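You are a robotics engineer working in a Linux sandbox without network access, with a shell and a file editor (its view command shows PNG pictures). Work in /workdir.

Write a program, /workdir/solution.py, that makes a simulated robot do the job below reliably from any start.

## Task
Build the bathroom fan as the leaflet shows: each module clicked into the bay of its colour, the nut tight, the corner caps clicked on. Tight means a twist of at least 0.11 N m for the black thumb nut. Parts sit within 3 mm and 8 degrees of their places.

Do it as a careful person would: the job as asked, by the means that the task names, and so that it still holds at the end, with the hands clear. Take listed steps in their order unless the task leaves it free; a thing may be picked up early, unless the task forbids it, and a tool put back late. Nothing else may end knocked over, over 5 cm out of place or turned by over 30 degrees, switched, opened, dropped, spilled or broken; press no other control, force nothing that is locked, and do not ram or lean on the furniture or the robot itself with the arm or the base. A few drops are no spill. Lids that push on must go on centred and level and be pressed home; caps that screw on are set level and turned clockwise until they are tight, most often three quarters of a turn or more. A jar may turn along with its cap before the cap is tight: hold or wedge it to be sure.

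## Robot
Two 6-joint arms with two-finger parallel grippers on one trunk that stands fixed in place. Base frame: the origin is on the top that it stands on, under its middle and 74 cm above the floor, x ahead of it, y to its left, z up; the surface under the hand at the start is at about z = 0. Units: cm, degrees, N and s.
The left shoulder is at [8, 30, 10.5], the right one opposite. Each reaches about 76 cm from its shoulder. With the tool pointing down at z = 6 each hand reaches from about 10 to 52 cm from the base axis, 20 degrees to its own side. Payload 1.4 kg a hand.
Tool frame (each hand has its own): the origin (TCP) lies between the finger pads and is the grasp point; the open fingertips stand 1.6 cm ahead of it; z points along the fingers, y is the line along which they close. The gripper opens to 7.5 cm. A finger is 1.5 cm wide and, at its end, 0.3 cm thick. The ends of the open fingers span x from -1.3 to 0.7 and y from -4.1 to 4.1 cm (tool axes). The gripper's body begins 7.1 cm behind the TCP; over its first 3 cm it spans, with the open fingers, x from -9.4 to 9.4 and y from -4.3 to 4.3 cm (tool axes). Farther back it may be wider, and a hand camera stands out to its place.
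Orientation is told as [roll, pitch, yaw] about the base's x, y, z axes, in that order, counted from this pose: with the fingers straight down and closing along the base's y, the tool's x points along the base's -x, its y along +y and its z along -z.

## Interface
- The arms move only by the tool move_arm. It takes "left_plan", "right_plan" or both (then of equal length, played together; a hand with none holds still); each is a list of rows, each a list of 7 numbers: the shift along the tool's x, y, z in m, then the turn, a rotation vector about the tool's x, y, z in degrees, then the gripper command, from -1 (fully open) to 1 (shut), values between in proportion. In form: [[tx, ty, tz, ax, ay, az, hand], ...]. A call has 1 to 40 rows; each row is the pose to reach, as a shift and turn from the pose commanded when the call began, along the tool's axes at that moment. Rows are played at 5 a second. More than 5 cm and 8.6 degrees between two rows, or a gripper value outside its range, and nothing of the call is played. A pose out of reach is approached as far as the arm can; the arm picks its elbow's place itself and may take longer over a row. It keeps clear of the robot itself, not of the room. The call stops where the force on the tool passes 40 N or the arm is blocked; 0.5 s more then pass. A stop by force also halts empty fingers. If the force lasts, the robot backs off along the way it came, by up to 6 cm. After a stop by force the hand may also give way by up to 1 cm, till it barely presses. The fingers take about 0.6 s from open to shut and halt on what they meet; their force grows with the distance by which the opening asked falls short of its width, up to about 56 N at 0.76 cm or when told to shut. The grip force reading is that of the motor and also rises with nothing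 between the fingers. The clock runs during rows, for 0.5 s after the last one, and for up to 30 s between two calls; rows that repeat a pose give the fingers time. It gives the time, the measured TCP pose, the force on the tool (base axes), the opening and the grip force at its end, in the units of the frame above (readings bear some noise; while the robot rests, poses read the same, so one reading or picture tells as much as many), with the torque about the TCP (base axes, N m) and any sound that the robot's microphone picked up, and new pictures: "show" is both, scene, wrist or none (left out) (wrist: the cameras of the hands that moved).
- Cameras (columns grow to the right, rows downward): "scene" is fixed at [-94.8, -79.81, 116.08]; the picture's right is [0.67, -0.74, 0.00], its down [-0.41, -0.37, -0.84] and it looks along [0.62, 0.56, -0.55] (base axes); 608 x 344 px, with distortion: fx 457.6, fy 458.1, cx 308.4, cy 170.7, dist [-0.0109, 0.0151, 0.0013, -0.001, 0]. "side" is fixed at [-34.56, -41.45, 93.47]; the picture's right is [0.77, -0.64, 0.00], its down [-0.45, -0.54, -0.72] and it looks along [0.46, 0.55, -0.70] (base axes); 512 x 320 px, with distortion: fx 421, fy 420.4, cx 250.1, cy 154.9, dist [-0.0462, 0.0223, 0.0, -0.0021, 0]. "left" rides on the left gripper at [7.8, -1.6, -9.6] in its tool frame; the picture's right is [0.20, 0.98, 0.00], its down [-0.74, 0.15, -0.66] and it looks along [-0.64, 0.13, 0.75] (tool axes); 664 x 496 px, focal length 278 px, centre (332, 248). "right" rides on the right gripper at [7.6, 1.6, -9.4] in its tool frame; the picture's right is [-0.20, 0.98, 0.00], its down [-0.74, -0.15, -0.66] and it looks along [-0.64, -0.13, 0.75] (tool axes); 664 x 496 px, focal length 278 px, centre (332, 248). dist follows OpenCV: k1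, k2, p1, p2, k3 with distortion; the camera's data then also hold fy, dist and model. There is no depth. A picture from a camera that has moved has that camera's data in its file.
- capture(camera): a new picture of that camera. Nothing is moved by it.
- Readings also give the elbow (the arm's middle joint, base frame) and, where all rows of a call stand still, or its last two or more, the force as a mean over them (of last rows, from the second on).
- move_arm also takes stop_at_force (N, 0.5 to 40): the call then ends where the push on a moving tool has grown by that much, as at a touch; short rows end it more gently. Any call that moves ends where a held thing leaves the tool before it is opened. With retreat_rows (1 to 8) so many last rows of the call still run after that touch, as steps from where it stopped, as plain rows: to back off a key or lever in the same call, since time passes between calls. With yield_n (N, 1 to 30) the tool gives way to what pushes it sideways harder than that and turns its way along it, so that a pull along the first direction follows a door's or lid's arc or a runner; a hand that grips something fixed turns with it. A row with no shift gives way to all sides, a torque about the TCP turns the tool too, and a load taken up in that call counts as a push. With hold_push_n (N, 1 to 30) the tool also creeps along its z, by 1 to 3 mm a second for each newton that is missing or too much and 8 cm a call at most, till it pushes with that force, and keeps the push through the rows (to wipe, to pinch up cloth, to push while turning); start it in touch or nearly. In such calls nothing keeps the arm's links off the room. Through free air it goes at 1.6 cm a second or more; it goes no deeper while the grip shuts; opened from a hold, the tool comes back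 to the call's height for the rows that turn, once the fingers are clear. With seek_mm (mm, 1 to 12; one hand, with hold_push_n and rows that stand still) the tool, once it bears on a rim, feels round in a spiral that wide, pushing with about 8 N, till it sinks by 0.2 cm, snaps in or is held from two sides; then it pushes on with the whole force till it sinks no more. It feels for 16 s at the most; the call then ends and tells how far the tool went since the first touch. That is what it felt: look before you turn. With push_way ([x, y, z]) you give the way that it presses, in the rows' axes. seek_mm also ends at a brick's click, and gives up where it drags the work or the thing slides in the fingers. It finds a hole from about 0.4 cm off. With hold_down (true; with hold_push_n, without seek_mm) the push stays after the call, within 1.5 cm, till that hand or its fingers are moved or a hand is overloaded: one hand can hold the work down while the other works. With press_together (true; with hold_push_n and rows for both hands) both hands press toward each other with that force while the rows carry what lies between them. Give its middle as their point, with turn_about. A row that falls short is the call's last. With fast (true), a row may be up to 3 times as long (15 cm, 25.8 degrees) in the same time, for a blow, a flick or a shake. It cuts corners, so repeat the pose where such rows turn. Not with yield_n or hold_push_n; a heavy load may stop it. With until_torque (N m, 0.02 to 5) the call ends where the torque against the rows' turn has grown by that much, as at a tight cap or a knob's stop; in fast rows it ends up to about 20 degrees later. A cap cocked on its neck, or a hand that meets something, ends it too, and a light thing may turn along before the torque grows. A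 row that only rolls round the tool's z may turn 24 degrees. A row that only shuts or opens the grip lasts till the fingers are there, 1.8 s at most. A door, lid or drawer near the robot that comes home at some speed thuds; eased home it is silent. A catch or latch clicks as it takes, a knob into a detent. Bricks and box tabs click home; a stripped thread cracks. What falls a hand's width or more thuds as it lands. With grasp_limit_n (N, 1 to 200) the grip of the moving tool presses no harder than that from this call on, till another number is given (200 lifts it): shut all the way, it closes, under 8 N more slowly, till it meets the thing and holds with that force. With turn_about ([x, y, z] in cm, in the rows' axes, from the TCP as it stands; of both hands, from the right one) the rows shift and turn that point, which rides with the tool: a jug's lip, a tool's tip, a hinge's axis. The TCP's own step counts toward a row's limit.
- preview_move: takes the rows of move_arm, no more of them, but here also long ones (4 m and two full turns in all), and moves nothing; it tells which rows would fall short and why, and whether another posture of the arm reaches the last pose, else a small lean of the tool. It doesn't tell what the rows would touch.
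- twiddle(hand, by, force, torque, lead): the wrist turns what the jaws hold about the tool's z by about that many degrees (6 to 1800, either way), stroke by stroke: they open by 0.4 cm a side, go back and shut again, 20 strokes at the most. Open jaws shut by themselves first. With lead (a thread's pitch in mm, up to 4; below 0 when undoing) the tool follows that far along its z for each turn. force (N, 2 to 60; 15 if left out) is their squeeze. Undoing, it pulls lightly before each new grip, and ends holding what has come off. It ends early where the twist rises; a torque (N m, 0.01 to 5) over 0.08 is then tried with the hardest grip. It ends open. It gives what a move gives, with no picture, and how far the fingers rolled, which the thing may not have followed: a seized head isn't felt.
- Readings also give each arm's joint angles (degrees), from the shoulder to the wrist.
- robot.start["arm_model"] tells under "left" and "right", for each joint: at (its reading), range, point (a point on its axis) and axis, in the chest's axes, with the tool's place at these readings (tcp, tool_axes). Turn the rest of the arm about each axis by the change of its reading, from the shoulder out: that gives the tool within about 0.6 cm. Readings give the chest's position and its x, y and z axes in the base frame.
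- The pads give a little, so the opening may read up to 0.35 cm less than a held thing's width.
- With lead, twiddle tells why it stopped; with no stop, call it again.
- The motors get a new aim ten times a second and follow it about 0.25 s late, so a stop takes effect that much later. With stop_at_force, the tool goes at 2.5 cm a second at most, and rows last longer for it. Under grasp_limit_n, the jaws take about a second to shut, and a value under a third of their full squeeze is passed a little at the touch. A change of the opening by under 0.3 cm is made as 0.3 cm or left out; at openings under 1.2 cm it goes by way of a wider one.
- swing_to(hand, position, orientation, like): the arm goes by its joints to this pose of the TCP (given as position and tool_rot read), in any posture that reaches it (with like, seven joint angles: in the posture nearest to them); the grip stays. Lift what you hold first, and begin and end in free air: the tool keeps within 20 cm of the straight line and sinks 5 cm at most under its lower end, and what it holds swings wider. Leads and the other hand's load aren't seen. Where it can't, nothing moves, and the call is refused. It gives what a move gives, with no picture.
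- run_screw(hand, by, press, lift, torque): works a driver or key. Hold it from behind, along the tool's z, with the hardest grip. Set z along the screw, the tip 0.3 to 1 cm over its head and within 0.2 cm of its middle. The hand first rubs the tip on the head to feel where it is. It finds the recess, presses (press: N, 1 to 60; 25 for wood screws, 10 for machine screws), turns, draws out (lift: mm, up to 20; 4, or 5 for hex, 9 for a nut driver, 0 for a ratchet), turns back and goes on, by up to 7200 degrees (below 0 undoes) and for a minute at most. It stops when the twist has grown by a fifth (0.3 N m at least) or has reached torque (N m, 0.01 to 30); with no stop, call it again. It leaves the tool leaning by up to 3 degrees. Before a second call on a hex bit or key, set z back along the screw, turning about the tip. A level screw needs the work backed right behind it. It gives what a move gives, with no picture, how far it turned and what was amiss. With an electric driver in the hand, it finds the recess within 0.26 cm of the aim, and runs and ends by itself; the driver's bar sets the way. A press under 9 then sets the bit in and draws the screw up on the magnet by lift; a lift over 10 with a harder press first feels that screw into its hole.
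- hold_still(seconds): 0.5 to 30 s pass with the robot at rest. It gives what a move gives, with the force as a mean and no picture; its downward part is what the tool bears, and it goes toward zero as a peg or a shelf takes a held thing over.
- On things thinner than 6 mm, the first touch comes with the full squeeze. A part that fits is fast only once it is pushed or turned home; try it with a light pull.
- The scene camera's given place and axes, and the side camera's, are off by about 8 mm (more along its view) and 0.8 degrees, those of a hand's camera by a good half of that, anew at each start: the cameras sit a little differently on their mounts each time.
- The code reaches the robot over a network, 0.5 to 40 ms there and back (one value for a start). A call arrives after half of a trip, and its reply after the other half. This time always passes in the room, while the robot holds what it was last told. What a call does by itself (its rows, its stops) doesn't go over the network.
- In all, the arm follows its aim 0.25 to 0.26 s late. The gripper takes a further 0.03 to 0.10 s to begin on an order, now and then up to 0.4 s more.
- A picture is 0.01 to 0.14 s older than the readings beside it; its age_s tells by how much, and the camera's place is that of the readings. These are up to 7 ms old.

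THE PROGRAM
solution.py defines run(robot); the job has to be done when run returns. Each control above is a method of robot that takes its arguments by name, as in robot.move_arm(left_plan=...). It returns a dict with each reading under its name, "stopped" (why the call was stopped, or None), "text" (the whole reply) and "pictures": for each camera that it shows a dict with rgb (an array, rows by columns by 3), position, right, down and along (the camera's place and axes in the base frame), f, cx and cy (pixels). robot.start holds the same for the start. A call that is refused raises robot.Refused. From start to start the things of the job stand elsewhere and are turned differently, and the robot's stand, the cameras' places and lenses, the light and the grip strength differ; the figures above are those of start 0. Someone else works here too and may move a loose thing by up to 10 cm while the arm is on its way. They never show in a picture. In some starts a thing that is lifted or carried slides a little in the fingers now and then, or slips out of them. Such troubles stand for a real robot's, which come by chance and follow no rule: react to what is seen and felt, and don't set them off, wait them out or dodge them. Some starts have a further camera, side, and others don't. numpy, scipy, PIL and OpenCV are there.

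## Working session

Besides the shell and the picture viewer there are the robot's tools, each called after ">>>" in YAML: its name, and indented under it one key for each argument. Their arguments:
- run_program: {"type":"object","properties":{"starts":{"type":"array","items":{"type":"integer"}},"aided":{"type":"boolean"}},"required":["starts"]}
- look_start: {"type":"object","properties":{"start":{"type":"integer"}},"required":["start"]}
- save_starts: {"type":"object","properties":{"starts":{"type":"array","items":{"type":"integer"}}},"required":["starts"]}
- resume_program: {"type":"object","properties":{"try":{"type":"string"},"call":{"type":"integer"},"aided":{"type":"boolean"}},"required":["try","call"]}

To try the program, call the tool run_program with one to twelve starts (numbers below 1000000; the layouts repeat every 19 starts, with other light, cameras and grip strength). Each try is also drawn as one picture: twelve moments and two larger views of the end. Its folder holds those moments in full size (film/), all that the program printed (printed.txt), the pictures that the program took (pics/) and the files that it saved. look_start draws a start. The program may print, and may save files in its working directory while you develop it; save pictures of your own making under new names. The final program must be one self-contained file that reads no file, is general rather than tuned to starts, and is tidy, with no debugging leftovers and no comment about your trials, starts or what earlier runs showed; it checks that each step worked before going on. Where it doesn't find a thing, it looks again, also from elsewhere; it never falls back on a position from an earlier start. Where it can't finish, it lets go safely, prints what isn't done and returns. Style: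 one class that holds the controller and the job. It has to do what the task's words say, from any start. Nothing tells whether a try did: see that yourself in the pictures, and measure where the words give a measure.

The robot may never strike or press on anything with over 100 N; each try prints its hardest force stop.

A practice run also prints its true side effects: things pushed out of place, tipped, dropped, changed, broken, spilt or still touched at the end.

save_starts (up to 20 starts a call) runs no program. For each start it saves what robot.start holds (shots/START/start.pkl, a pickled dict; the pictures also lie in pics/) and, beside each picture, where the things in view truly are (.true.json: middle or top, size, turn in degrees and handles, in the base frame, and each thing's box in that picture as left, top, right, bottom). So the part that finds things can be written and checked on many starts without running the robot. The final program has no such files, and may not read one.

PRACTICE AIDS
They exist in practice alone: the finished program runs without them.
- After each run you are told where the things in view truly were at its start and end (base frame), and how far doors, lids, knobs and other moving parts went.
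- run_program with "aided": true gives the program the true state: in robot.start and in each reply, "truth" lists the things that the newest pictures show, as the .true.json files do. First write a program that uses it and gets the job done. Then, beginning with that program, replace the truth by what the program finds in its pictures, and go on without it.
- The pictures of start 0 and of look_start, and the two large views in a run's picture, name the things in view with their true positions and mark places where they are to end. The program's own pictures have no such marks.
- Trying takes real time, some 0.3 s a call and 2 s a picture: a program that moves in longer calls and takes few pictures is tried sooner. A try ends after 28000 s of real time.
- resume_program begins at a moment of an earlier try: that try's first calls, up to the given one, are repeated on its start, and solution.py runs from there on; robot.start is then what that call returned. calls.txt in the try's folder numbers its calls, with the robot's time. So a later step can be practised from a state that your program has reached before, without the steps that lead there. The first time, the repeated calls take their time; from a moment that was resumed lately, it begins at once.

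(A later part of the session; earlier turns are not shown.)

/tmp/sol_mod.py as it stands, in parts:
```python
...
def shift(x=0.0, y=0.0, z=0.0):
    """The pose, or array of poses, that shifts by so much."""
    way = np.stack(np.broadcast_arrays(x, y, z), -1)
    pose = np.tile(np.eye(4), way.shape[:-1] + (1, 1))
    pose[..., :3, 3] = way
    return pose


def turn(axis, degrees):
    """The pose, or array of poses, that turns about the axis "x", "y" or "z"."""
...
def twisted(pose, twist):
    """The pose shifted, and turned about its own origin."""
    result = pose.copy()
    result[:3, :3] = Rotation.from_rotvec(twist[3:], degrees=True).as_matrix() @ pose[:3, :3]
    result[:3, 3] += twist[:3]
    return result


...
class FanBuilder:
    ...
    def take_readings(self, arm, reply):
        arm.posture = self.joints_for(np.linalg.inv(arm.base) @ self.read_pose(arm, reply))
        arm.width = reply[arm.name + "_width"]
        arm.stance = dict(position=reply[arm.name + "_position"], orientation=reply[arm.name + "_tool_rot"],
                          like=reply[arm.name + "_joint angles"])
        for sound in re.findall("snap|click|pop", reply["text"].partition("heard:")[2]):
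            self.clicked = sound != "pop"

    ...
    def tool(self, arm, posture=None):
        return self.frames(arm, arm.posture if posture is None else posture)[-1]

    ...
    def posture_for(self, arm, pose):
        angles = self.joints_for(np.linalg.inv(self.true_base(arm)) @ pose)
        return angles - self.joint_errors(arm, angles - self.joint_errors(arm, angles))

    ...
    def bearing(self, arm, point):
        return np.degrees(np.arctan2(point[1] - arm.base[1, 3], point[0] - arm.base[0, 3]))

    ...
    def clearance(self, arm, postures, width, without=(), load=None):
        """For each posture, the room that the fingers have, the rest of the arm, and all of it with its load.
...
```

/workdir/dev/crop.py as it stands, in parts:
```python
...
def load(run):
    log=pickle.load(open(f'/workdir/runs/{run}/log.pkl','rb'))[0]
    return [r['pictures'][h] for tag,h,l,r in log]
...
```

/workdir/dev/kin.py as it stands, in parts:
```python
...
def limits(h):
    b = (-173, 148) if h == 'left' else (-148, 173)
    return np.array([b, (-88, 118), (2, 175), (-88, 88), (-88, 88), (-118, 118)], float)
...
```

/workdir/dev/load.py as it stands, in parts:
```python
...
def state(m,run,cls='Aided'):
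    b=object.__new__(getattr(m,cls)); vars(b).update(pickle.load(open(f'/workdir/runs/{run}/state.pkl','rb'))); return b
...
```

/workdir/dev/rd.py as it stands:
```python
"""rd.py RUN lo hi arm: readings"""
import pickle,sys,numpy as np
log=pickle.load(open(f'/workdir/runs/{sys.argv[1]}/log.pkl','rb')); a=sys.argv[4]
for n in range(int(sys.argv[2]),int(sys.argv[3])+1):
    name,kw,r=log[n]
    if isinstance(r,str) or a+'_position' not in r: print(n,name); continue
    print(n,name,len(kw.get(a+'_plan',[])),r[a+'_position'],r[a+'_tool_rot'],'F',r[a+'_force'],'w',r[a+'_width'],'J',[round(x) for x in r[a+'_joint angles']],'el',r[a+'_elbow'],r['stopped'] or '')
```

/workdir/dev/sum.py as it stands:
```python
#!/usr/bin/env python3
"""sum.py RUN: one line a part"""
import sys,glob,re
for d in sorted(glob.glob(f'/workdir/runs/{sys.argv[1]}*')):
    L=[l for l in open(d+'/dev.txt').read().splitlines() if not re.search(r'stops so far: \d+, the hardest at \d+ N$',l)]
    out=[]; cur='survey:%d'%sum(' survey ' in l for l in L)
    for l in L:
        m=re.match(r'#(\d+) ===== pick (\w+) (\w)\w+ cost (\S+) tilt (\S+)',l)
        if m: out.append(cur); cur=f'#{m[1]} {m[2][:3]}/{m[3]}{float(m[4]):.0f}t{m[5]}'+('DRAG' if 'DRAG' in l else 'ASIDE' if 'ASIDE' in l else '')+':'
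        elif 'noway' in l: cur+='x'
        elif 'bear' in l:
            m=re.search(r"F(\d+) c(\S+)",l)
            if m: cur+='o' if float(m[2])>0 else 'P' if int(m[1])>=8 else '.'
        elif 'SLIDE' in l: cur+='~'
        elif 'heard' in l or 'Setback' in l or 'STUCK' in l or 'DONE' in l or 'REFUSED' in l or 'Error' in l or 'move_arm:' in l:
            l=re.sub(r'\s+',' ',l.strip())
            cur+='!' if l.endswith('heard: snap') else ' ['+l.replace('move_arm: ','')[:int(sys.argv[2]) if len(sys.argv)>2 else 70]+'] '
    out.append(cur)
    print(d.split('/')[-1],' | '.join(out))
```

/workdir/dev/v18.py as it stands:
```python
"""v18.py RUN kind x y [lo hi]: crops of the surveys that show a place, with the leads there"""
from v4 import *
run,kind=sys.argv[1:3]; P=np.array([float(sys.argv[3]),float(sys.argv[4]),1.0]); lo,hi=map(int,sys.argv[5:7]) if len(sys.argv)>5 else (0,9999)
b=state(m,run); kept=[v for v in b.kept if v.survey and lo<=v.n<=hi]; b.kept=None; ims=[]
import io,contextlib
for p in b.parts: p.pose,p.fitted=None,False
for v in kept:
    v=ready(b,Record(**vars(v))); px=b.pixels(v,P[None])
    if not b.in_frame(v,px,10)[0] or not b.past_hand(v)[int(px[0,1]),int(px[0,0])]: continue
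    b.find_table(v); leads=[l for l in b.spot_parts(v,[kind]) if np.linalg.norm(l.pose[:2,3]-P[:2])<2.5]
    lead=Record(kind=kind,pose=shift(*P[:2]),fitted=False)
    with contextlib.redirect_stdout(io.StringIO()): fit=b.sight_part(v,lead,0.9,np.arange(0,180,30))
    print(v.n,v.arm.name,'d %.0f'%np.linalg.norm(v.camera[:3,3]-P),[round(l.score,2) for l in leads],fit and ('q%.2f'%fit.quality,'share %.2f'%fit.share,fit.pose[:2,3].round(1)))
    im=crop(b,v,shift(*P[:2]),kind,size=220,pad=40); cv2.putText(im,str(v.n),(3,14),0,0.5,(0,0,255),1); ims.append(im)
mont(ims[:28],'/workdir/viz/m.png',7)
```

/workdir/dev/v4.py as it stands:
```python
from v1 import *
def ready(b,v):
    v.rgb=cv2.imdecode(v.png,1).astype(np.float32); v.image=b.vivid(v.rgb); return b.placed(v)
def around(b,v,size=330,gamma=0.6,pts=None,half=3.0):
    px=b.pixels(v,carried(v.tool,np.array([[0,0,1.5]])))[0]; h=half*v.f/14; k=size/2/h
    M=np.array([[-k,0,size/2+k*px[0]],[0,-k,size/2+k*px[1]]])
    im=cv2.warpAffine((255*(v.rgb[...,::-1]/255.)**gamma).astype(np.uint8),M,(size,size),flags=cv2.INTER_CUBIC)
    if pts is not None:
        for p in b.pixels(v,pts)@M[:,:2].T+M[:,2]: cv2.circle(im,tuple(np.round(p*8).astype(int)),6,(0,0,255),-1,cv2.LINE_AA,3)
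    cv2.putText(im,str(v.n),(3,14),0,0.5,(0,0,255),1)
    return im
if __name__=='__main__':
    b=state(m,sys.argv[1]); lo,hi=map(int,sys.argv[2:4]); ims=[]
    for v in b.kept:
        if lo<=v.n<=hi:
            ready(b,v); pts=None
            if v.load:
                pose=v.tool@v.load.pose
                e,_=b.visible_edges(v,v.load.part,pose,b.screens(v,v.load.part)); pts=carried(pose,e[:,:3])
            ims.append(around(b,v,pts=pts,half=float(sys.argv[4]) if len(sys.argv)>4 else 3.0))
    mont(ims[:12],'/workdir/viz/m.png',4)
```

```bash
cd /workdir; python3 dev/sum.py 046 200 | tail -30; grep -n "survey" runs/046_start169/dev.txt | cut -c1-130 | tail -90
```

```text
046_start158 survey:16 | #43 mot/l3t10:~.o.P | #66 imp/l0t0:....P | #88 nut/l0t0:..P | #415 blu/l1t5:...PP!P | #438 bla/l0t0:...P!P | #460 ora/l3t5:...PP!P | #484 gre/l1t0:..PP!P | #506 gri/l0t0:.o.P | #526 cap/l3t0:.o.!. | #546 cap/l3t0:.o..!P | #567 cap/l4t0:..!P | #586 cap/l3t0:...!P [DONE t=1152] 
046_start159 survey:11 | #33 mot/l4t10:..P | #53 imp/l0t0:....P | #75 nut/l0t0:..oo.oo.P | #414 blu/l1t0:...PP!P | #437 bla/l0t0:...P!P | #460 ora/l6t0:...P!P | #485 gre/l2t0:...PP!P | #510 gri/l0t0:..P | #530 cap/l3t0:.o..!P | #552 cap/l4t0:.o..!P | #577 cap/l3t0:...!P | #598 cap/l3t0:..!P [DONE t=1181] 
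046_start160 survey:22 | #63 mot/l2t10:..P | #83 imp/l0t0:....P | #104 nut/l3t0:..P | #430 blu/l2t10:..o.PP!P | #453 bla/l1t5:..o.P!P | #477 ora/l7t0:...P!P | #499 gre/l8t5:...PP!P | #525 gri/l0t0:..P | #545 cap/l4t0:.o..!P | #567 cap/l3t0:..!P | #587 cap/l4t5:..!P | #605 cap/l5t10:.o.!P [DONE t=1234] 
046_start161 survey:19 | #44 mot/r2t10:..P | #65 imp/r6t35:....P | #86 nut/r4t25DRAG: | #107 nut/r2t0:..oP | #435 blu/r2t0:...PP!P | #458 bla/r3t15:..oPP!P | #480 ora/r1t0:..o.PP!P | #505 gre/r2t5:...P!P | #528 gri/r0t0:.o.P | #549 cap/r3t0:.o.!P | #571 cap/r3t0:.o.!P | #591 cap/r4t0:...!P | #610 cap/r3t5:.o.!P [DONE t=1227] 
046_start162 survey:12 | #43 mot/l3t10:.o.P | #65 imp/l2t0:....P | #87 nut/l0t0:..ooP | #416 blu/l0t0:..o.PP!P | #439 bla/l0t0:...P!P | #461 ora/l1t0:..ooPPPP.oo.oo.oo.ooP!P [#507 heard: pop] ! | #509 gre/l2t0:...PP!P | #534 gri/l0t0:.o.P | #554 cap/l3t0:...!Px | #577 cap/l6t20: [Setback: the cap part has moved] x | #580 cap/l7t20:..!P | #600 cap/l4t10:..!P | #618 cap/l4t0:.o.!P [DONE t=1270] 
046_start163 survey:18 [#1 swing_to: heard: thud]  | #30 mot/l4t10: [Setback: the motor part has moved]  | #34 mot/l3t10: [Setback: the motor part has moved]  | #36 mot/l3t10:..P | #54 imp/l2t5: [#63 heard: thud | stopped in row 5 (left hand): the held thing left the tool; the commanded pose is now the measured one]  [Setback: the arm was stopped on its way]  | #67 imp/l4t10:...P | #89 nut/l1t5:..Pxxx | #434 blu/r4t15:...PPPPP!P | #467 bla/r5t25:...P!P | #492 ora/r7t30:..P!P | #517 gre/l5t25:..ooPPPP.oo.PP!P | #557 gri/l7t40:..P | #579 cap/l5t10:..!P | #599 cap/l3t5:..!P | #618 cap/l6t15:..!P | #640 cap/l5t20:.!P [DONE t=1316] 
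046_start164 survey:12 | #34 mot/l6t10:.oo.oo.o.P | #66 imp/l0t0:....P | #87 nut/l3t0:..oo.oo.oo.P | #429 blu/l0t0:..o.PP!P | #454 bla/l3t0:..o.P!P | #478 ora/l1t0:..ooP!P | #505 gre/l1t0:..o.PP!P | #530 gri/l0t0: [Setback: the grille part isn't where it was]  | #537 gri/l3t0:..P | #556 cap/l4t0:.o.!P | #576 cap/l4t0:...!P | #596 cap/l3t0:..!P | #617 cap/l3t0:..!P [DONE t=1313] 
046_start165 survey:16 | #45 mot/l3t10:..P | #67 imp/l1t0: [Setback: the impeller part has moved]  | #71 imp/l0t0:....P | #93 nut/l0t0:..ooP | #423 blu/l0t0:..oo.PP!P | #448 bla/l1t0:..o.P!P | #471 ora/l1t0:...P!P | #493 gre/l1t0:...PP!P | #518 gri/l0t0:.o.P | #539 cap/l4t5:.o..!P | #560 cap/l9t30:.o.!P | #581 cap/l6t25: [Setback: the cap part isn't where it was]  | #587 cap/l3t5:...!P | #606 cap/l4t10: [Setback: the cap part has moved]  | #609 cap/l3t0:...!P [DONE t=1201] 
046_start166 survey:9 | #31 mot/l3t10:..P | #52 imp/l2t0:....P | #75 nut/l1t0:..oo.oo.oo.P | #416 blu/l0t0:..oo.PP!P [#441 heard: pop] P!P | #449 bla/l0t0:...P!P | #472 ora/l2t5:...P!P | #495 gre/l7t0:..PP!P | #521 gri/l0t0:.o.P | #542 cap/l4t0:..!P | #561 cap/l5t0:.o.!P | #580 cap/l5t10:.o!P | #602 cap/l3t0:..!P [DONE t=1232] 
046_start167 survey:17 | #41 mot/l3t10:..P | #60 imp/l0t0:....P | #82 nut/l0t0:..oo.oo.oo.P | #425 blu/l1t0: [Setback: the blue part has moved]  | #427 blu/l1t0:..o.PP!P | #453 bla/l16t15:..o.P!P | #476 ora/l5t20: [Setback: the orange part has moved]  | #479 ora/l5t20: [Setback: a pose is out of reach]  | #482 ora/l6t25:..PPPPP!P | #514 gre/l1t0: [Setback: the green part has moved]  | #517 gre/l1t0:..o.PP!P | #542 gri/l0t0:..P | #563 cap/l4t5:.!.. | #582 cap/l3t0:.o..!P | #605 cap/l3t0:.o.!P | #624 cap/l3t0: [Setback: the cap part isn't where it was]  | #634 cap/l15t35DRAG: | #653 cap/l4t5:.o!P [DONE t=1362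] 
046_start168 survey:22 | #73 mot/l5t10:..P | #96 imp/l0t0:....P | #117 nut/l0t0:..P | #443 blu/l1t0:...PP!P | #467 bla/l2t0:...P!P | #491 ora/l1t0:..oo.P!P | #517 gre/l4t5:...P!P [STUCK] 
046_start169 survey:62 | #138 mot/l3t10:.o.P | #163 imp/l0t0:....P | #188 nut/l1t0:..oo.P | #525 blu/l4t0:..o.PP!Pxxx | #595 bla/l49t29DRAG: [Setback: the black part isn't where it was]  [Setback: a pose is out of reach]  [Setback: a pose is out of reach]  [Setback: a pose is out of reach]  [Setback: a pose is out of reach]  [Setback: a pose is out of reach]  [Setback: a pose is out of reach]  [Setback: a pose is out of reach]  [Setback: a pose is out of reach]  [Setback: a pose is out of reach]  [Setback: a pose is out of reach]  [Setback: a pose is out of reach]  [Setback: a pose is out of reach]  [Setback: a pose is out of reach]  [Setback: a pose is out of reach]  [STUCK] 
2:#9 survey left [ 48. -38. 109.  79. -20. -40.] cam [ 7. 37. 25.] miss ['motor', 'impeller', 'nut', 'blue', 'black', 'orange', 'g
34:#12 survey left [-63.  -7.  92.  82.  15. -96.] cam [30. 14. 34.] miss ['motor', 'nut', 'blue', 'black', 'orange', 'green', 'ca
74:#16 survey left [  8.  -1. 109.  71. -14.  75.] cam [33. 20. 23.] miss ['motor', 'nut', 'blue', 'black', 'orange', 'green', 'ca
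92:#19 survey left [-69. -22. 101.  80.  24.  53.] cam [ 4. 12. 26.] miss ['motor', 'nut', 'black', 'orange', 'green', 'cap', 'cap
130:#21 survey left [-63. -27. 101.  83.  11.  41.] cam [ 3. 16. 28.] miss ['motor', 'nut', 'black', 'orange', 'green', 'cap', 'ca
174:#23 survey left [-25.  10.  93.  76.  23. -15.] cam [25. 25. 23.] miss ['motor', 'nut', 'black', 'green', 'cap', 'cap']
181:#25 survey left [ 16.  -9.  79.  80. -19. -58.] cam [24. 43. 32.] miss ['motor', 'nut', 'black', 'green', 'cap']
186:#27 survey left [-43.  49.  39.  82.  -6.  -3.] cam [31.  4. 18.] miss ['motor', 'nut', 'black', 'green', 'cap']
219:#29 survey left [-56.  41.  54.  72. -19.   4.] cam [22. -2. 18.] miss ['motor', 'black', 'green']
226:#31 survey left [-53.  37.  67.  62.  -6.  -1.] cam [25.  1. 14.] miss ['motor', 'black']
227:#35 survey left [ 40. -12. 114.  82.   7. 105.] cam [32. 38. 21.] miss ['motor', 'black']
243:#39 survey left [-82. -10. 100.  82. -22. -64.] cam [15. 13. 23.] miss ['black']
256:#45 survey right [ 30.   0. 104.  65.  23. -21.] cam [ 18. -13.  23.] miss ['black']
281:#47 survey right [ 38.  36.  46.  76. -13. -39.] cam [33. -0. 23.] miss ['black']
306:#49 survey right [ -2.   1.  89.  82.  -7. -79.] cam [ 35. -19.  27.] miss ['black']
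307:#55 survey left [-23.  17.  80.  81. -17. -97.] cam [43. 25. 21.] miss ['black']
308:#59 survey left [ 75. -22. 107.  82.  13.  37.] cam [15. 39. 25.] miss ['black']
309:#61 survey left [ 35.  37.  45.  78.   0. -12.] cam [33. 51. 23.] miss ['black']
310:#64 survey left [108. -37. 135.  60.  18.  43.] cam [ 9. 41. 14.] miss ['black']
311:#66 survey left [ 47. -12. 115.  82. -16.  88.] cam [31. 36. 26.] miss ['black']
312:#68 survey left [84. 31. 41. 83.  7. 14.] cam [12. 62. 27.] miss ['black']
313:#74 survey left [-93.  30.  50.  71.  -2. -19.] cam [ 6. -5. 24.] miss ['black']
314:#76 survey left [-87.  16.  73.  79. -11.  13.] cam [ 1.  4. 26.] miss ['black']
315:#78 survey left [-11.  -7. 116.  38.  14. -82.] cam [35. 38. 24.] miss ['black']
316:#82 survey left [91. 14. 74. 81. 11. 21.] cam [ 9. 55. 25.] miss ['black']
329:#84 survey left [ 31. -12. 115.  83.   3.  92.] cam [31. 31. 21.] miss ['black']
330:#86 survey left [ 13.  -1.  96.  58. -12.  45.] cam [32. 25. 26.] miss ['black']
331:#88 survey left [-46.  47.  36.  69.  -7. 108.] cam [ 35. -19.  29.] miss ['black']
332:#92 survey left [-98. -28. 112.  82. -11. -66.] cam [13. 17. 24.] miss ['black']
369:#94 survey left [-92.  33.  47.  76.  -6. -86.] cam [ 16. -15.  28.] miss ['black']
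382:#96 survey left [-95.  18.  91.  49.  -8. -50.] cam [10. -4. 15.] miss ['black']
383:#98 survey left [-75. -28. 112.  83. -11. -24.] cam [ 9. 25. 24.] miss ['black']
444:#104 survey right [ 69. -21. 124.  73.  18.  40.] cam [ 13. -23.  19.] miss ['black']
481:#106 survey right [ 78.  -6. 122.  75.  19.  44.] cam [ 13. -20.  17.] miss ['black']
494:#108 survey right [83. 18. 97. 54.  4. 40.] cam [15. -3. 14.] miss ['black']
507:#110 survey right [  5.   1.  96.  82. -15.  32.] cam [ 23. -35.  27.] miss ['black']
520:#112 survey right [ 45.  12. 100.  46.   8.  -8.] cam [22. -8. 15.] miss ['black']
533:#114 survey right [  9. -12. 101.  68. -12. -42.] cam [ 25. -19.  25.] miss ['black']
546:#116 survey right [ -9. -21. 132.  48. -10. -15.] cam [ 19. -28.  14.] miss ['black']
571:#120 survey left [  2.  -2. 114.  38.  -1.  24.] cam [30. 24. 15.] miss ['black']
572:#123 survey left [ 94.  -3.  95.  82.  13. 101.] cam [13. 62. 25.] miss ['black']
573:#125 survey left [57. -2. 98. 55. -2. 77.] cam [34. 50. 28.] miss ['black']
574:#129 survey right [-11. -12. 121.  68.  -8.   2.] cam [ 16. -32.  19.] miss ['black']
575:#131 survey right [ 11.   0.  89.  82. -23. -75.] cam [ 32. -17.  24.] miss ['black']
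576:#133 survey right [ 28.  29.  68.  52.  20. -84.] cam [40.  3. 28.] miss ['black']
601:#135 survey right [-12. -23. 124.  66.  -6.  43.] cam [ 14. -40.  21.] miss ['black']
626:#138 survey right [69. 48. 24. 72. 21. 80.] cam [32. 14. 24.] miss ['black']
971:#553 survey left [35.  3. 88. 73.  3. 39.] cam [30. 36. 25.] miss ['black']
972:#556 survey left [-93.  37.  34.  76.  -4. -20.] cam [ 6. -8. 25.] miss ['black']
973:#563 survey right [ 97. -34. 130.  63.  -2.  37.] cam [ 11. -22.  19.] miss ['black']
1010:#565 survey right [ 57.  12. 101.  46.  13.  23.] cam [22. -9. 14.] miss ['black']
1023:#567 survey right [76. -2. 95. 77. 21. 28.] cam [ 12. -14.  24.] miss ['black']
1024:#569 survey right [66. 22. 88. 67.  2. 33.] cam [21. -8. 17.] miss ['black']
1049:#571 survey right [ 77.  13.  74.  82.   6. -19.] cam [ 5. -5. 28.] miss ['black']
1074:#573 survey right [73. 35. 70. 81. 20.  0.] cam [11. -1. 20.] miss ['black']
1088:#576 survey right [ 79.  12.  94.  41. -17.  84.] cam [27.  2. 25.] miss []
1090:#579 survey right [ 52.  49.  36.  69.  23. -33.] cam [24.  9. 23.] miss []
1092:#581 survey right [ 52.  46.  30.  73.  17. -49.] cam [23. 11. 28.] miss []
1094:#583 survey right [ 47.  12. 100.  55.  24. -81.] cam [19.  5. 25.] miss []
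1096:#585 survey right [  74.   12.   78.   81.   -7. -108.] cam [ 8. 12. 28.] miss []
1098:#587 survey right [  68.   46.   29.   69.  -12. -109.] cam [19. 27. 30.] miss []
1100:#590 survey right [ 53.  45.  39.  63.  15. -84.] cam [26. 19. 29.] miss []
```

```bash
cd /workdir/dev; python3 v18.py 046_start169 black 11.6 23.3
```

```text
12 left d 39 [] ('q1.00', 'share 1.00', array([11.8, 23.6]))
16 left d 31 [] ('q0.92', 'share 0.73', array([11.8, 23.4]))
35 left d 32 [] ('q0.76', 'share 0.49', array([12. , 23.8]))
66 left d 34 [] ('q0.97', 'share 1.00', array([11.6, 23.3]))
84 left d 29 [] ('q1.00', 'share 0.39', array([13.2, 24. ]))
108 right d 32 [] ('q0.92', 'share 1.00', array([11.4, 24.2]))
138 right d 33 [] ('q1.00', 'share 0.36', array([11.6, 23.4]))
565 right d 37 [] ('q0.90', 'share 1.00', array([11.8, 23.7]))
573 right d 32 [np.float32(0.59)] ('q1.00', 'share 1.00', array([11.5, 23.6]))
576 right d 36 [] ('q0.96', 'share 1.00', array([11.7, 23.8]))
```

View /workdir/viz/m.png

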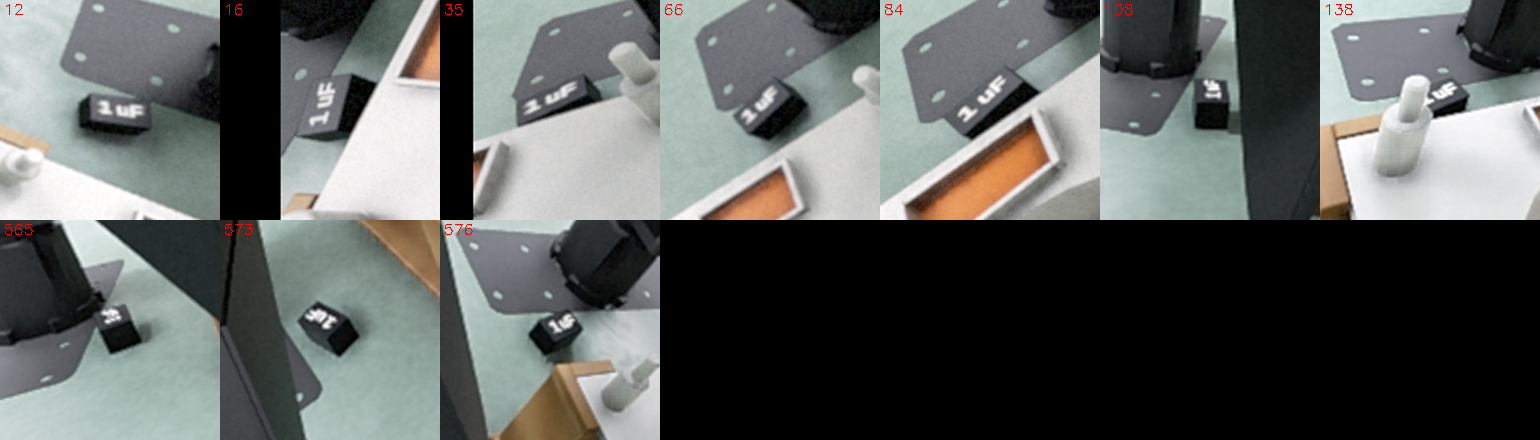

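```bash
cd /workdir; sed -n '1074,1135p' runs/046_start169/dev.txt | cut -c1-210; python3 dev/rd.py 046_start169 590 600 right | cut -c1-200; cat dev/spy.py | head -120
```

```text
#573 survey right [73. 35. 70. 81. 20.  0.] cam [11. -1. 20.] miss ['black']
#573 black q0.94 n48 off 0.01 -0.03 -0.49 1.2 -0.0 17.1
#573 black q0.92 n47 off 0.01 0.01 -0.52 1.1 0.4 -12.6
#573 black q0.92 n47 off 0.00 0.07 -0.57 1.1 1.2 -42.2
#573 black q0.52 n27 off 0.95 0.58 -1.60 -1.4 0.7 -1.4
#573 black q0.73 n37 off 0.65 1.97 -2.44 -0.8 0.1 -10.1
#573 black q0.53 n27 off 0.39 0.69 -1.05 -1.2 -4.5 34.0
#573 black in shadow q0.77 n51 off 0.01 -0.08 -0.45 1.0 -0.4 17.1
#573 black in shadow q0.86 n57 off -0.01 0.25 -0.66 3.8 2.4 -11.5
#573 black in shadow q0.86 n57 off -0.01 0.28 -0.69 2.8 3.5 -41.3
#573 black in shadow q0.64 n42 off -0.05 1.63 -2.35 -0.8 -1.6 14.4
#573 black in shadow q0.65 n43 off -0.09 1.68 -2.41 -2.0 2.1 -9.2
#573 black in shadow q0.70 n40 off -1.17 -0.95 -0.05 -2.5 2.2 30.1
#576 housing q0.72 n167 off -0.34 1.69 1.46 3.0 -0.8 -0.4
#576 survey right [ 79.  12.  94.  41. -17.  84.] cam [27.  2. 25.] miss []
#579 housing q0.64 n112 off -0.41 -0.15 0.20 0.7 1.1 0.2
#579 survey right [ 52.  49.  36.  69.  23. -33.] cam [24.  9. 23.] miss []
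#581 housing q0.79 n115 off -0.58 -0.16 0.31 -0.1 0.7 0.3
#581 survey right [ 52.  46.  30.  73.  17. -49.] cam [23. 11. 28.] miss []
#583 housing q0.88 n67 off -0.78 -0.47 0.30 0.6 1.0 0.3
#583 survey right [ 47.  12. 100.  55.  24. -81.] cam [19.  5. 25.] miss []
#585 housing q0.94 n85 off -0.06 -0.10 0.42 0.1 0.4 0.5
#585 survey right [  74.   12.   78.   81.   -7. -108.] cam [ 8. 12. 28.] miss []
#587 housing q0.98 n218 off 0.41 -0.09 -0.04 -0.3 -0.5 -0.7
#587 survey right [  68.   46.   29.   69.  -12. -109.] cam [19. 27. 30.] miss []
#590 housing q0.97 n138 off -0.08 0.14 -0.06 -0.3 0.0 -0.1
#590 survey right [ 53.  45.  39.  63.  15. -84.] cam [26. 19. 29.] miss []
#590 noway black left cost 42.2 tilt 31 w 0.0 t=1236 [11.01 26.27] -> DRAG [ 1.31 -9.91  0.  ]
#594 noway black left cost 47.1 tilt 36 w 0.0 t=1246 [11.01 26.27] -> DRAG [ 1.31 -9.91  0.  ]
#594 noway black left cost 47.5 tilt 27 w 0.0 t=1246 [11.01 26.27] -> DRAG [ 1.31 -9.91  0.  ]
#598 black q0.50 n11 off 0.58 -1.14 0.01 0.0 -0.0 0.4
#598 black in shadow q0.52 n13 off 0.60 -1.12 0.00 0.0 -0.0 -0.8
#598 black q0.56 n14 off 0.61 -1.14 -0.00 0.0 -0.0 -1.3
#598 black in shadow q0.36 n20 off -2.56 -3.06 0.01 -0.0 0.0 -16.8
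#595 ===== pick black left cost 49.1 tilt 29 w 0.0 t=1246 [11.01 26.27] -> DRAG [ 1.31 -9.91  0.  ]
Setback: the black part isn't where it was
Setback: a pose is out of reach
Setback: a pose is out of reach
Setback: a pose is out of reach
Setback: a pose is out of reach
Setback: a pose is out of reach
Setback: a pose is out of reach
Setback: a pose is out of reach
Setback: a pose is out of reach
Setback: a pose is out of reach
Setback: a pose is out of reach
Setback: a pose is out of reach
Setback: a pose is out of reach
Setback: a pose is out of reach
Setback: a pose is out of reach
Stopped: there were too many setbacks
While withdrawing: a pose is out of reach
Not done: black, orange, green, grille, cap, cap, cap, cap
STUCK
590 move_arm 7 [33.12, 20.01, 19.04] [35.4, 9.1, -23.5] F [0.8, 0.6, 1.7] w 7.51 J [53, 45, 0, 39, 63, 75, 84] el [18.5, -13.48, 29.2] 
591 preview_move
592 move_arm 14 [28.96, -24.76, 31.45] [0.7, -39.5, 11.6] F [1.4, 1.2, 2.5] w 7.51 J [13, -19, 0, 79, 80, 90, 1] el [-0.5, -31.5, 35.39] 
593 move_arm 0 [28.96, -24.76, 31.45] [0.7, -39.5, 11.6] F [0.7, 1.7, 2.2] w 7.51 J [13, -19, 0, 79, 80, 90, 1] el [-0.5, -31.5, 35.39] 
594 preview_move
595 preview_move
596 preview_move
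597 move_arm 0 [28.95, -24.78, 31.42] [0.7, -39.4, 11.6] F [-0.5, 0.7, 2.9] w 7.51 J [13, -19, 0, 80, 80, 90, 1] el [-0.5, -31.5, 35.39] 
598 move_arm 0 [28.93, -24.8, 31.39] [0.7, -39.4, 11.5] F [-0.1, 0.0, 2.1] w 7.51 J [13, -19, 0, 80, 80, 90, 1] el [-0.5, -31.5, 35.39] 
599 preview_move
600 move_arm 0 [28.92, -24.81, 31.36] [0.6, -39.3, 11.5] F [1.4, 0.3, 1.5] w 7.51 J [13, -19, 0, 80, 80, 90, 1] el [-0.5, -31.5, 35.39] 
import pickle, time, traceback
np.set_printoptions(precision=2, suppress=True, linewidth=220)
NAMES = {'fan motor': 'motor', 'grey impeller': 'impeller', 'fan grille': 'grille', 'green timer module': 'green',
         'orange terminal block': 'orange', 'black capacitor': 'black', 'blue damp sensor': 'blue',
         'black thumb nut': 'nut', 'grey corner cap': 'cap', 'fan housing': 'housing'}


class Spy:
    def __init__(self, robot):
        self.robot, self.start, self.Refused, self.n = robot, robot.start, robot.Refused, 0
        self.log = [('start', {}, self.strip(robot.start))]
        self.truth, self.clock = robot.start.get('truth'), 0
        self.housing0 = (self.true('housing') or [None])[0]

    @staticmethod
    def strip(reply):
        out = dict(reply)
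        out['pictures'] = {k: {a: b for a, b in p.items() if a != 'rgb'} for k, p in (reply.get('pictures') or {}).items()}
        return out

    def __getattr__(self, name):
        def call(**kw):
            self.n += 1
            try:
                reply = getattr(self.robot, name)(**kw)
            except self.Refused as e:
                self.log.append((name, kw, str(e)))
                print('  #%d REFUSED %s %s' % (self.n, name, str(e)[:200]))
                raise
            self.log.append((name, kw, self.strip(reply)))
            self.clock = reply.get('clock', self.clock)
            if reply.get('truth'):
                self.truth = reply['truth']
                self.housing0 = self.housing0 or (self.true('housing') or [None])[0]
            extra = [l for l in reply['text'].splitlines() if not l.startswith(('clock', 'left_', 'right_', 'chest', 'picture', 'head pan', 'stops so far', 'left joints allow', 'right joints allow'))]
            if name not in ('capture', 'preview_move') and any(l.strip() for l in extra) and self.chatty(extra):
                print('  #%d %s: %s' % (self.n, name, ' | '.join(extra)[:400]))
            return reply
        return call

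    def chatty(self, extra):
        return True

    def save(self):
        pickle.dump(self.log, open('log.pkl', 'wb'))

    def true(self, kind):
        return [t for t in self.truth or [] if NAMES.get(t["name"]) == kind.split()[-1]]
```

```bash
cd /workdir/dev; python3 - <<'EOF'
from v4 import *
b=state(m,'046_start169')
a=b.arms[0]; print(a.posture.round(1)); print(a.limits.T); T=b.tool(a); print(T.round(2))
raised=shift(z=4)@T; sideways = turn("z", b.bearing(a, T[:3, 3]))[:3, 1]
for tilt in range(-30,60,10):
    print(tilt,b.posture_for(a,twisted(raised,np.r_[0,0,0,-tilt*sideways])).round(0))
print(b.clearance(a,a.posture[None],0))
EOF
cat /workdir/dev/job.py | head -150
```

```text
[ 88.2 -28.3  85.4  80.7   0.7   0.4]
[[-173.  -88.    2.  -88.  -88. -118.]
 [ 148.  118.  175.   88.   88.  118.]]
[[-0.02 -1.    0.01  5.4 ]
 [-0.73  0.03  0.68 50.6 ]
 [-0.68  0.01 -0.73 31.28]
 [ 0.    0.    0.    1.  ]]
-30 [90. nan nan nan -1.  1.]
-20 [ 89.   3.  37. 118.  -1.   1.]
-10 [ 89. -10.  55. 103.   0.   1.]
0 [ 88. -21.  68.  90.   1.   1.]
10 [ 87. -31.  81.  78.   2.   1.]
20 [ 86. -41.  93.  65.   3.   0.]
30 [ 84. -50. 104.  53.   5.  -0.]
40 [ 82. -58. 115.  41.   7.  -2.]
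50 [ 81. -67. 126.  28.   9.  -3.]
namespace(fingers=array([27.62]), body=array([8.99]), own=array([8.89]), all=array([8.99]), wary=array([7.46]))
def main(b, spy):
    b.build()
    print('DONE t=%.0f' % spy.clock if all(p.fitted for p in b.parts) else 'STUCK')
```

```bash
cd /workdir; python3 dev/rd.py 046_start169 596 602 left | cut -c1-200; cd dev; python3 - <<'EOF'
from v4 import *
import pickle
b=state(m,'046_start169'); L=pickle.load(open('../runs/046_start169/log.pkl','rb'))
a=b.arms[0]; b.take_readings(a,L[598][2]); print(a.posture.round(1)); T=b.tool(a); print(T.round(2))
raised=shift(z=4)@T; sideways = turn("z", b.bearing(a, T[:3, 3]))[:3, 1]
for tilt in range(-30,60,10):
    print(tilt,b.posture_for(a,twisted(raised,np.r_[0,0,0,-tilt*sideways])).round(0))
print(b.clearance(a,a.posture[None],0))
EOF
```

```text
596 preview_move
597 move_arm 15 [22.83, 36.27, 17.5] [2.9, -9.7, -0.9] F [0.4, 1.3, 0.9] w 0.0 J [-16, -19, 0, 108, 81, 90, -17] el [-0.29, 28.11, 35.51] 
598 move_arm 35 [11.73, 26.26, 7.67] [-17.5, 23.9, -95.6] F [-0.1, 0.7, 1.2] w 0.0 J [56, -9, 0, 135, 83, 91, -35] el [4.8, 31.72, 36.61] 
599 preview_move
600 move_arm 31 [22.28, 35.96, 16.89] [2.6, -7.1, -2.3] F [-0.7, -1.1, -3.6] w 0.0 J [-15, -18, 0, 109, 82, 90, -18] el [-0.09, 28.32, 35.61] 
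601 move_arm 16 [6.44, 49.69, 31.37] [0.3, -42.3, 88.8] F [0.5, 0.5, 3.1] w 0.0 J [-88, -28, 0, 85, 81, 91, 0] el [5.7, 19.48, 33.69] 
[-56.5  -8.9 135.4  82.8   0.6 -35.2]
[[ 0.1   0.97 -0.22 11.65]
 [ 0.91 -0.    0.42 26.07]
 [ 0.4  -0.25 -0.88  7.23]
 [ 0.    0.    0.    1.  ]]
-30 [-52.  13. 125. 100.  -3. -46.]
-20 [-53.   5. 126.  98.  -2. -43.]
-10 [-54.  -4. 127.  95.  -1. -39.]
0 [-56. -12. 128.  93.   1. -35.]
10 [-59. -20. 130.  91.   3. -31.]
20 [-64. -29. 132.  89.   6. -25.]
30 [-71. -36. 134.  87.  11. -17.]
40 [-81. -43. 136.  87.  17.  -6.]
50 [-96. -47. 138.  89.  25.  10.]
namespace(fingers=array([2.89]), body=array([1.98]), own=array([0.09]), all=array([0.39]), wary=array([7.73]))Traceback (most recent call last):
  File "/workdir/dev/rd.py", line 5, in <module>
    name,kw,r=log[n]
              ~~~^^^
IndexError: list index out of range
```

```bash
cd /workdir; cp -r src src_046; cat dev/ed.py; cat dev/st10.py; grep -n "past_hand\|place_part\|\.lose\b\|def lose" dev/*.py | grep -v "^dev/ex" | head -20; sed -n 1,140p dev/aid.py
```

```text
def sub(path, old, new):
    path = '/workdir/' + path
    s = open(path).read(); assert s.count(old) == 1, (path, old[:70], s.count(old)); open(path, 'w').write(s.replace(old, new))
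def between(path, start, end, new):
    path = '/workdir/' + path
    s = open(path).read(); assert s.count(start) == 1, (path, start, s.count(start)); a = s.index(start)
    b = s.index(end, a + 1) if end else len(s)
    open(path, 'w').write(s[:a] + new + s[b:])
H, I, B, C, D, E, F = ('src/%s.py' % n for n in 'a_head a_init b_arm c_see d_chart e_find f_job'.split())
"""st10.py kind RUNS: edge model variants for loose modules, on survey views of aided runs"""
from v4 import *
import glob,io,contextlib,collections
from multiprocessing import Pool
kind=sys.argv[1]
orig=FanBuilder.edges
def variant(name):
    def edges(self,k,eye):
        if k!=kind: return orig(self,k,eye)
        half=np.array(KINDS[k].half)-0.025; top=KINDS[k].top
        e=self.box_edges(eye,0,half,top,int(k=='black' and name in 'AC'),0.03)
        if name in 'BC':
            e+=[line(s,t,int(3*np.linalg.norm(t-s))+1) for s,t,o in sides(0,half-0.02,top) if (eye-s)@o>0.12*eye[2]]
        return np.vstack(e)
    FanBuilder.edges=edges
def work(run):
    b=state(m,run); kept=[v for v in b.kept if v.load is None and v.truth]; b.kept=None; out=[]
    for p in b.parts: p.pose,p.fitted=None,False
    h=next(t for v in kept for t in v.truth if NAMES.get(t['name'])=='housing')
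    to=b.housing.pose@np.linalg.inv(shift(*h['centre'][:2])@turn('z',h['yaw']))
    for v in kept:
        if not v.survey: continue
        things=[(NAMES[t['name']],to@shift(*t['centre'][:2],t['foot_top_z'][0])@turn('z',t['yaw'])) for t in v.truth if t['name'] in NAMES]
        v=ready(b,Record(**vars(v))); b.find_table(v)
        for lead in b.spot_parts(v,[kind]):
            dist=np.linalg.norm(v.camera[:3,3]-lead.pose[:3,3])
            if dist>36: continue
            d,k,pose=min([(np.linalg.norm(p[:2,3]-lead.pose[:2,3]),k,p) for k,p in things if p[2,3]<0.5]+[(9,'',None)],key=lambda x:x[0])
            row=[run,v.n,k if d<2.5 else '',dist,lead.score]
            for name in 'ABCD':
                variant(name)
                with contextlib.redirect_stdout(io.StringIO()): fit=b.sight_part(v,lead,0.9,np.arange(0,180,30))
                row.append((fit.quality,fit.share,np.linalg.norm(fit.pose[:2,3]-pose[:2,3]) if pose is not None else 9,abs((heading(fit.pose)-heading(pose)+90)%180-90) if pose is not None else 0) if fit else (0,0,9,90))
            out.append(row)
    return out
if __name__=='__main__':
    runs=[d.split('/')[-1] for r in sys.argv[2:] for d in sorted(glob.glob(f'/workdir/runs/{r}_start*')) if not d.endswith('136')]
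    with Pool(2) as p: R=sum(p.map(work,runs,1),[])
    import pickle; pickle.dump(R,open(f'/workdir/viz/st10_{kind}.pkl','wb'))
    for i,name in enumerate('ABCD'):
        T=np.array([r[5+i] for r in R if r[2]==kind and r[5][1]>0.7]); Fq=sorted([(round(r[5+i][0],2),r[2]) for r in R if r[2]!=kind and r[5+i][1]>0.7 and r[4]>0.45])[::-1][:7]
        print(name,len(T),'q pct',np.percentile(T[:,0],[5,15,30,50]).round(2),'yaw>5:',(T[:,3]>5).sum(),'false',Fq)
dev/aid.py:24:    def place_part(self, part, fit):
dev/aid.py:26:        super().place_part(part, fit)
dev/st7.py:17:        view.clear = b.past_hand(view)
dev/v18.py:9:    if not b.in_frame(v,px,10)[0] or not b.past_hand(v)[int(px[0,1]),int(px[0,0])]: continue
class Aided(FanBuilder):
    def view_of(self, arm, reply):
        view = super().view_of(arm, reply)
        view.n = self.robot.n
        view.truth = reply.get('truth')
        jpg = cv2.imencode('.png', view.rgb.astype(np.uint8))[1]
        self.kept = getattr(self, 'kept', []) + [Record(**{**vars(view), 'image': None, 'rgb': None, 'png': jpg, 'load': view.load and Record(**vars(view.load)), 'survey': False})]
        return view

    def take_in(self, view):
        self.kept[-1].survey = True
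        print('#%d survey %s' % (view.n, view.arm.name), view.posture.round(), 'cam', view.camera[:3, 3].round(), 'miss', [p.kind for p in self.parts if p.pose is None])
        super().take_in(view)

    def match(self, view, thing, expected, doubt):
        fit = super().match(view, thing, expected, doubt)
        if fit:
            tw = twist_between(expected, fit.pose)
            print('#%d %s q%.2f n%d off %s %s' % (view.n, thing.kind, fit.quality, fit.count, ' '.join('%.2f' % x for x in tw[:3]), ' '.join('%.1f' % x for x in tw[3:])))
        else:
            print('#%d %s q0.00 not in view' % (view.n, thing.kind))
        return fit

    def place_part(self, part, fit):
        new = part.pose is None
        super().place_part(part, fit)
        t = self.robot.true(part.kind)
        if new and t and self.robot.housing0:
            h = self.robot.housing0
            p = shift(*h['centre'][:2]) @ turn('z', h['yaw']) @ np.linalg.inv(self.housing.pose) @ part.pose
            t = min(t, key=lambda t: np.linalg.norm(p[:2, 3] - t['centre'][:2]))
            fold = 360 / max(1, KINDS[part.kind].folds)
            print('   FOUND %s q%.2f err' % (part.kind, fit.quality), p[:2, 3] - t['centre'][:2], 'z %.2f' % p[2, 3], 'yaw err %.1f' % ((heading(p) - t['yaw'] + fold / 2) % fold - fold / 2) if fold > 40 else '')

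    def push(self, arm, pose, force, rocks=6, **kw):
        self.last_push = super().push(arm, pose, force, rocks, **kw)
        if kw.get('stride') == 2.0:
            print('#%d twist 0' % self.robot.n, self.last_push[arm.name + '_ft_torque'][2])
        if force >= 9:
            print('#%d   bear (press) F%d c0.0 Fz %.0f' % (self.robot.n, force, self.last_push[arm.name + '_force'][2]), twist_between(pose, self.tool(arm)))
        return self.last_push
    watch = False

    def bear(self, arm, goal, height, force, **motion):
        h = super().bear(arm, goal, height, force, **motion)
        t = self.robot.true(arm.load.part.kind)
        t = min(t, key=lambda t: np.linalg.norm(goal[:3, 3] - t['centre'])) if t else None
        here = twist_between(np.eye(4), np.linalg.solve(goal, self.tool(arm) @ arm.load.pose))
        print('#%d   bear %s h%.2f F%d c%.1f -> Fz %.0f at' % (self.robot.n, arm.load.part.kind, height, force, motion.get('circle', 0), self.last_push[arm.name + '_force'][2]), here[:3], t and ('true h %.1f' % (t['foot_top_z'][0] - KINDS[arm.load.part.kind.split()[-1]].seat), t['yaw'], t['tilt']))
        return h

    def approach(self, part, way):
        line = '#%d ===== pick %s %s cost %.1f tilt %.0f w %.1f t=%.0f' % (self.robot.n, part.kind, way.arm.name, way.cost, 180 - slant(way.grasp), way.opening, self.robot.clock)
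        line += ' %s -> %s' % (part.pose[:2, 3], 'DRAG %s' % way.step if way.step is not None else 'ASIDE' if way.goal is None else way.goal[:3, 3])
        try:
            ok = True
            ok = super().approach(part, way)
        finally:
            print(line if ok else line.replace('===== pick', 'noway'))
        return ok

    def watch_load(self, arm, reply, *a):
        old = arm.load.pose
        view = super().watch_load(arm, reply, *a)
        tw = twist_between(old, arm.load.pose)
        if not a and (np.abs(tw[:3]).max() > 0.1 or np.abs(tw[3:]).max() > 2):
            print('#%d SLIDE %s' % (view.n, arm.load.part.kind), tw)
        return view

    def feel_rim(self, arm, target, rim):
        old = arm.load.pose
        super().feel_rim(arm, target, rim)
        print('#%d   rim correction' % self.robot.n, twist_between(old, arm.load.pose)[:3])

    def dump(self, name='state.pkl'):
        d = {k: v for k, v in vars(self).items() if k != 'robot'}
        d['surveys'] = [Record(**{**vars(s), 'table': np.uint8(s.table), 'clear': None}) for s in self.surveys]
        pickle.dump(d, open(name, 'wb'))

    def note(self, *a):
        print('#%d' % self.robot.n, *a)
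```

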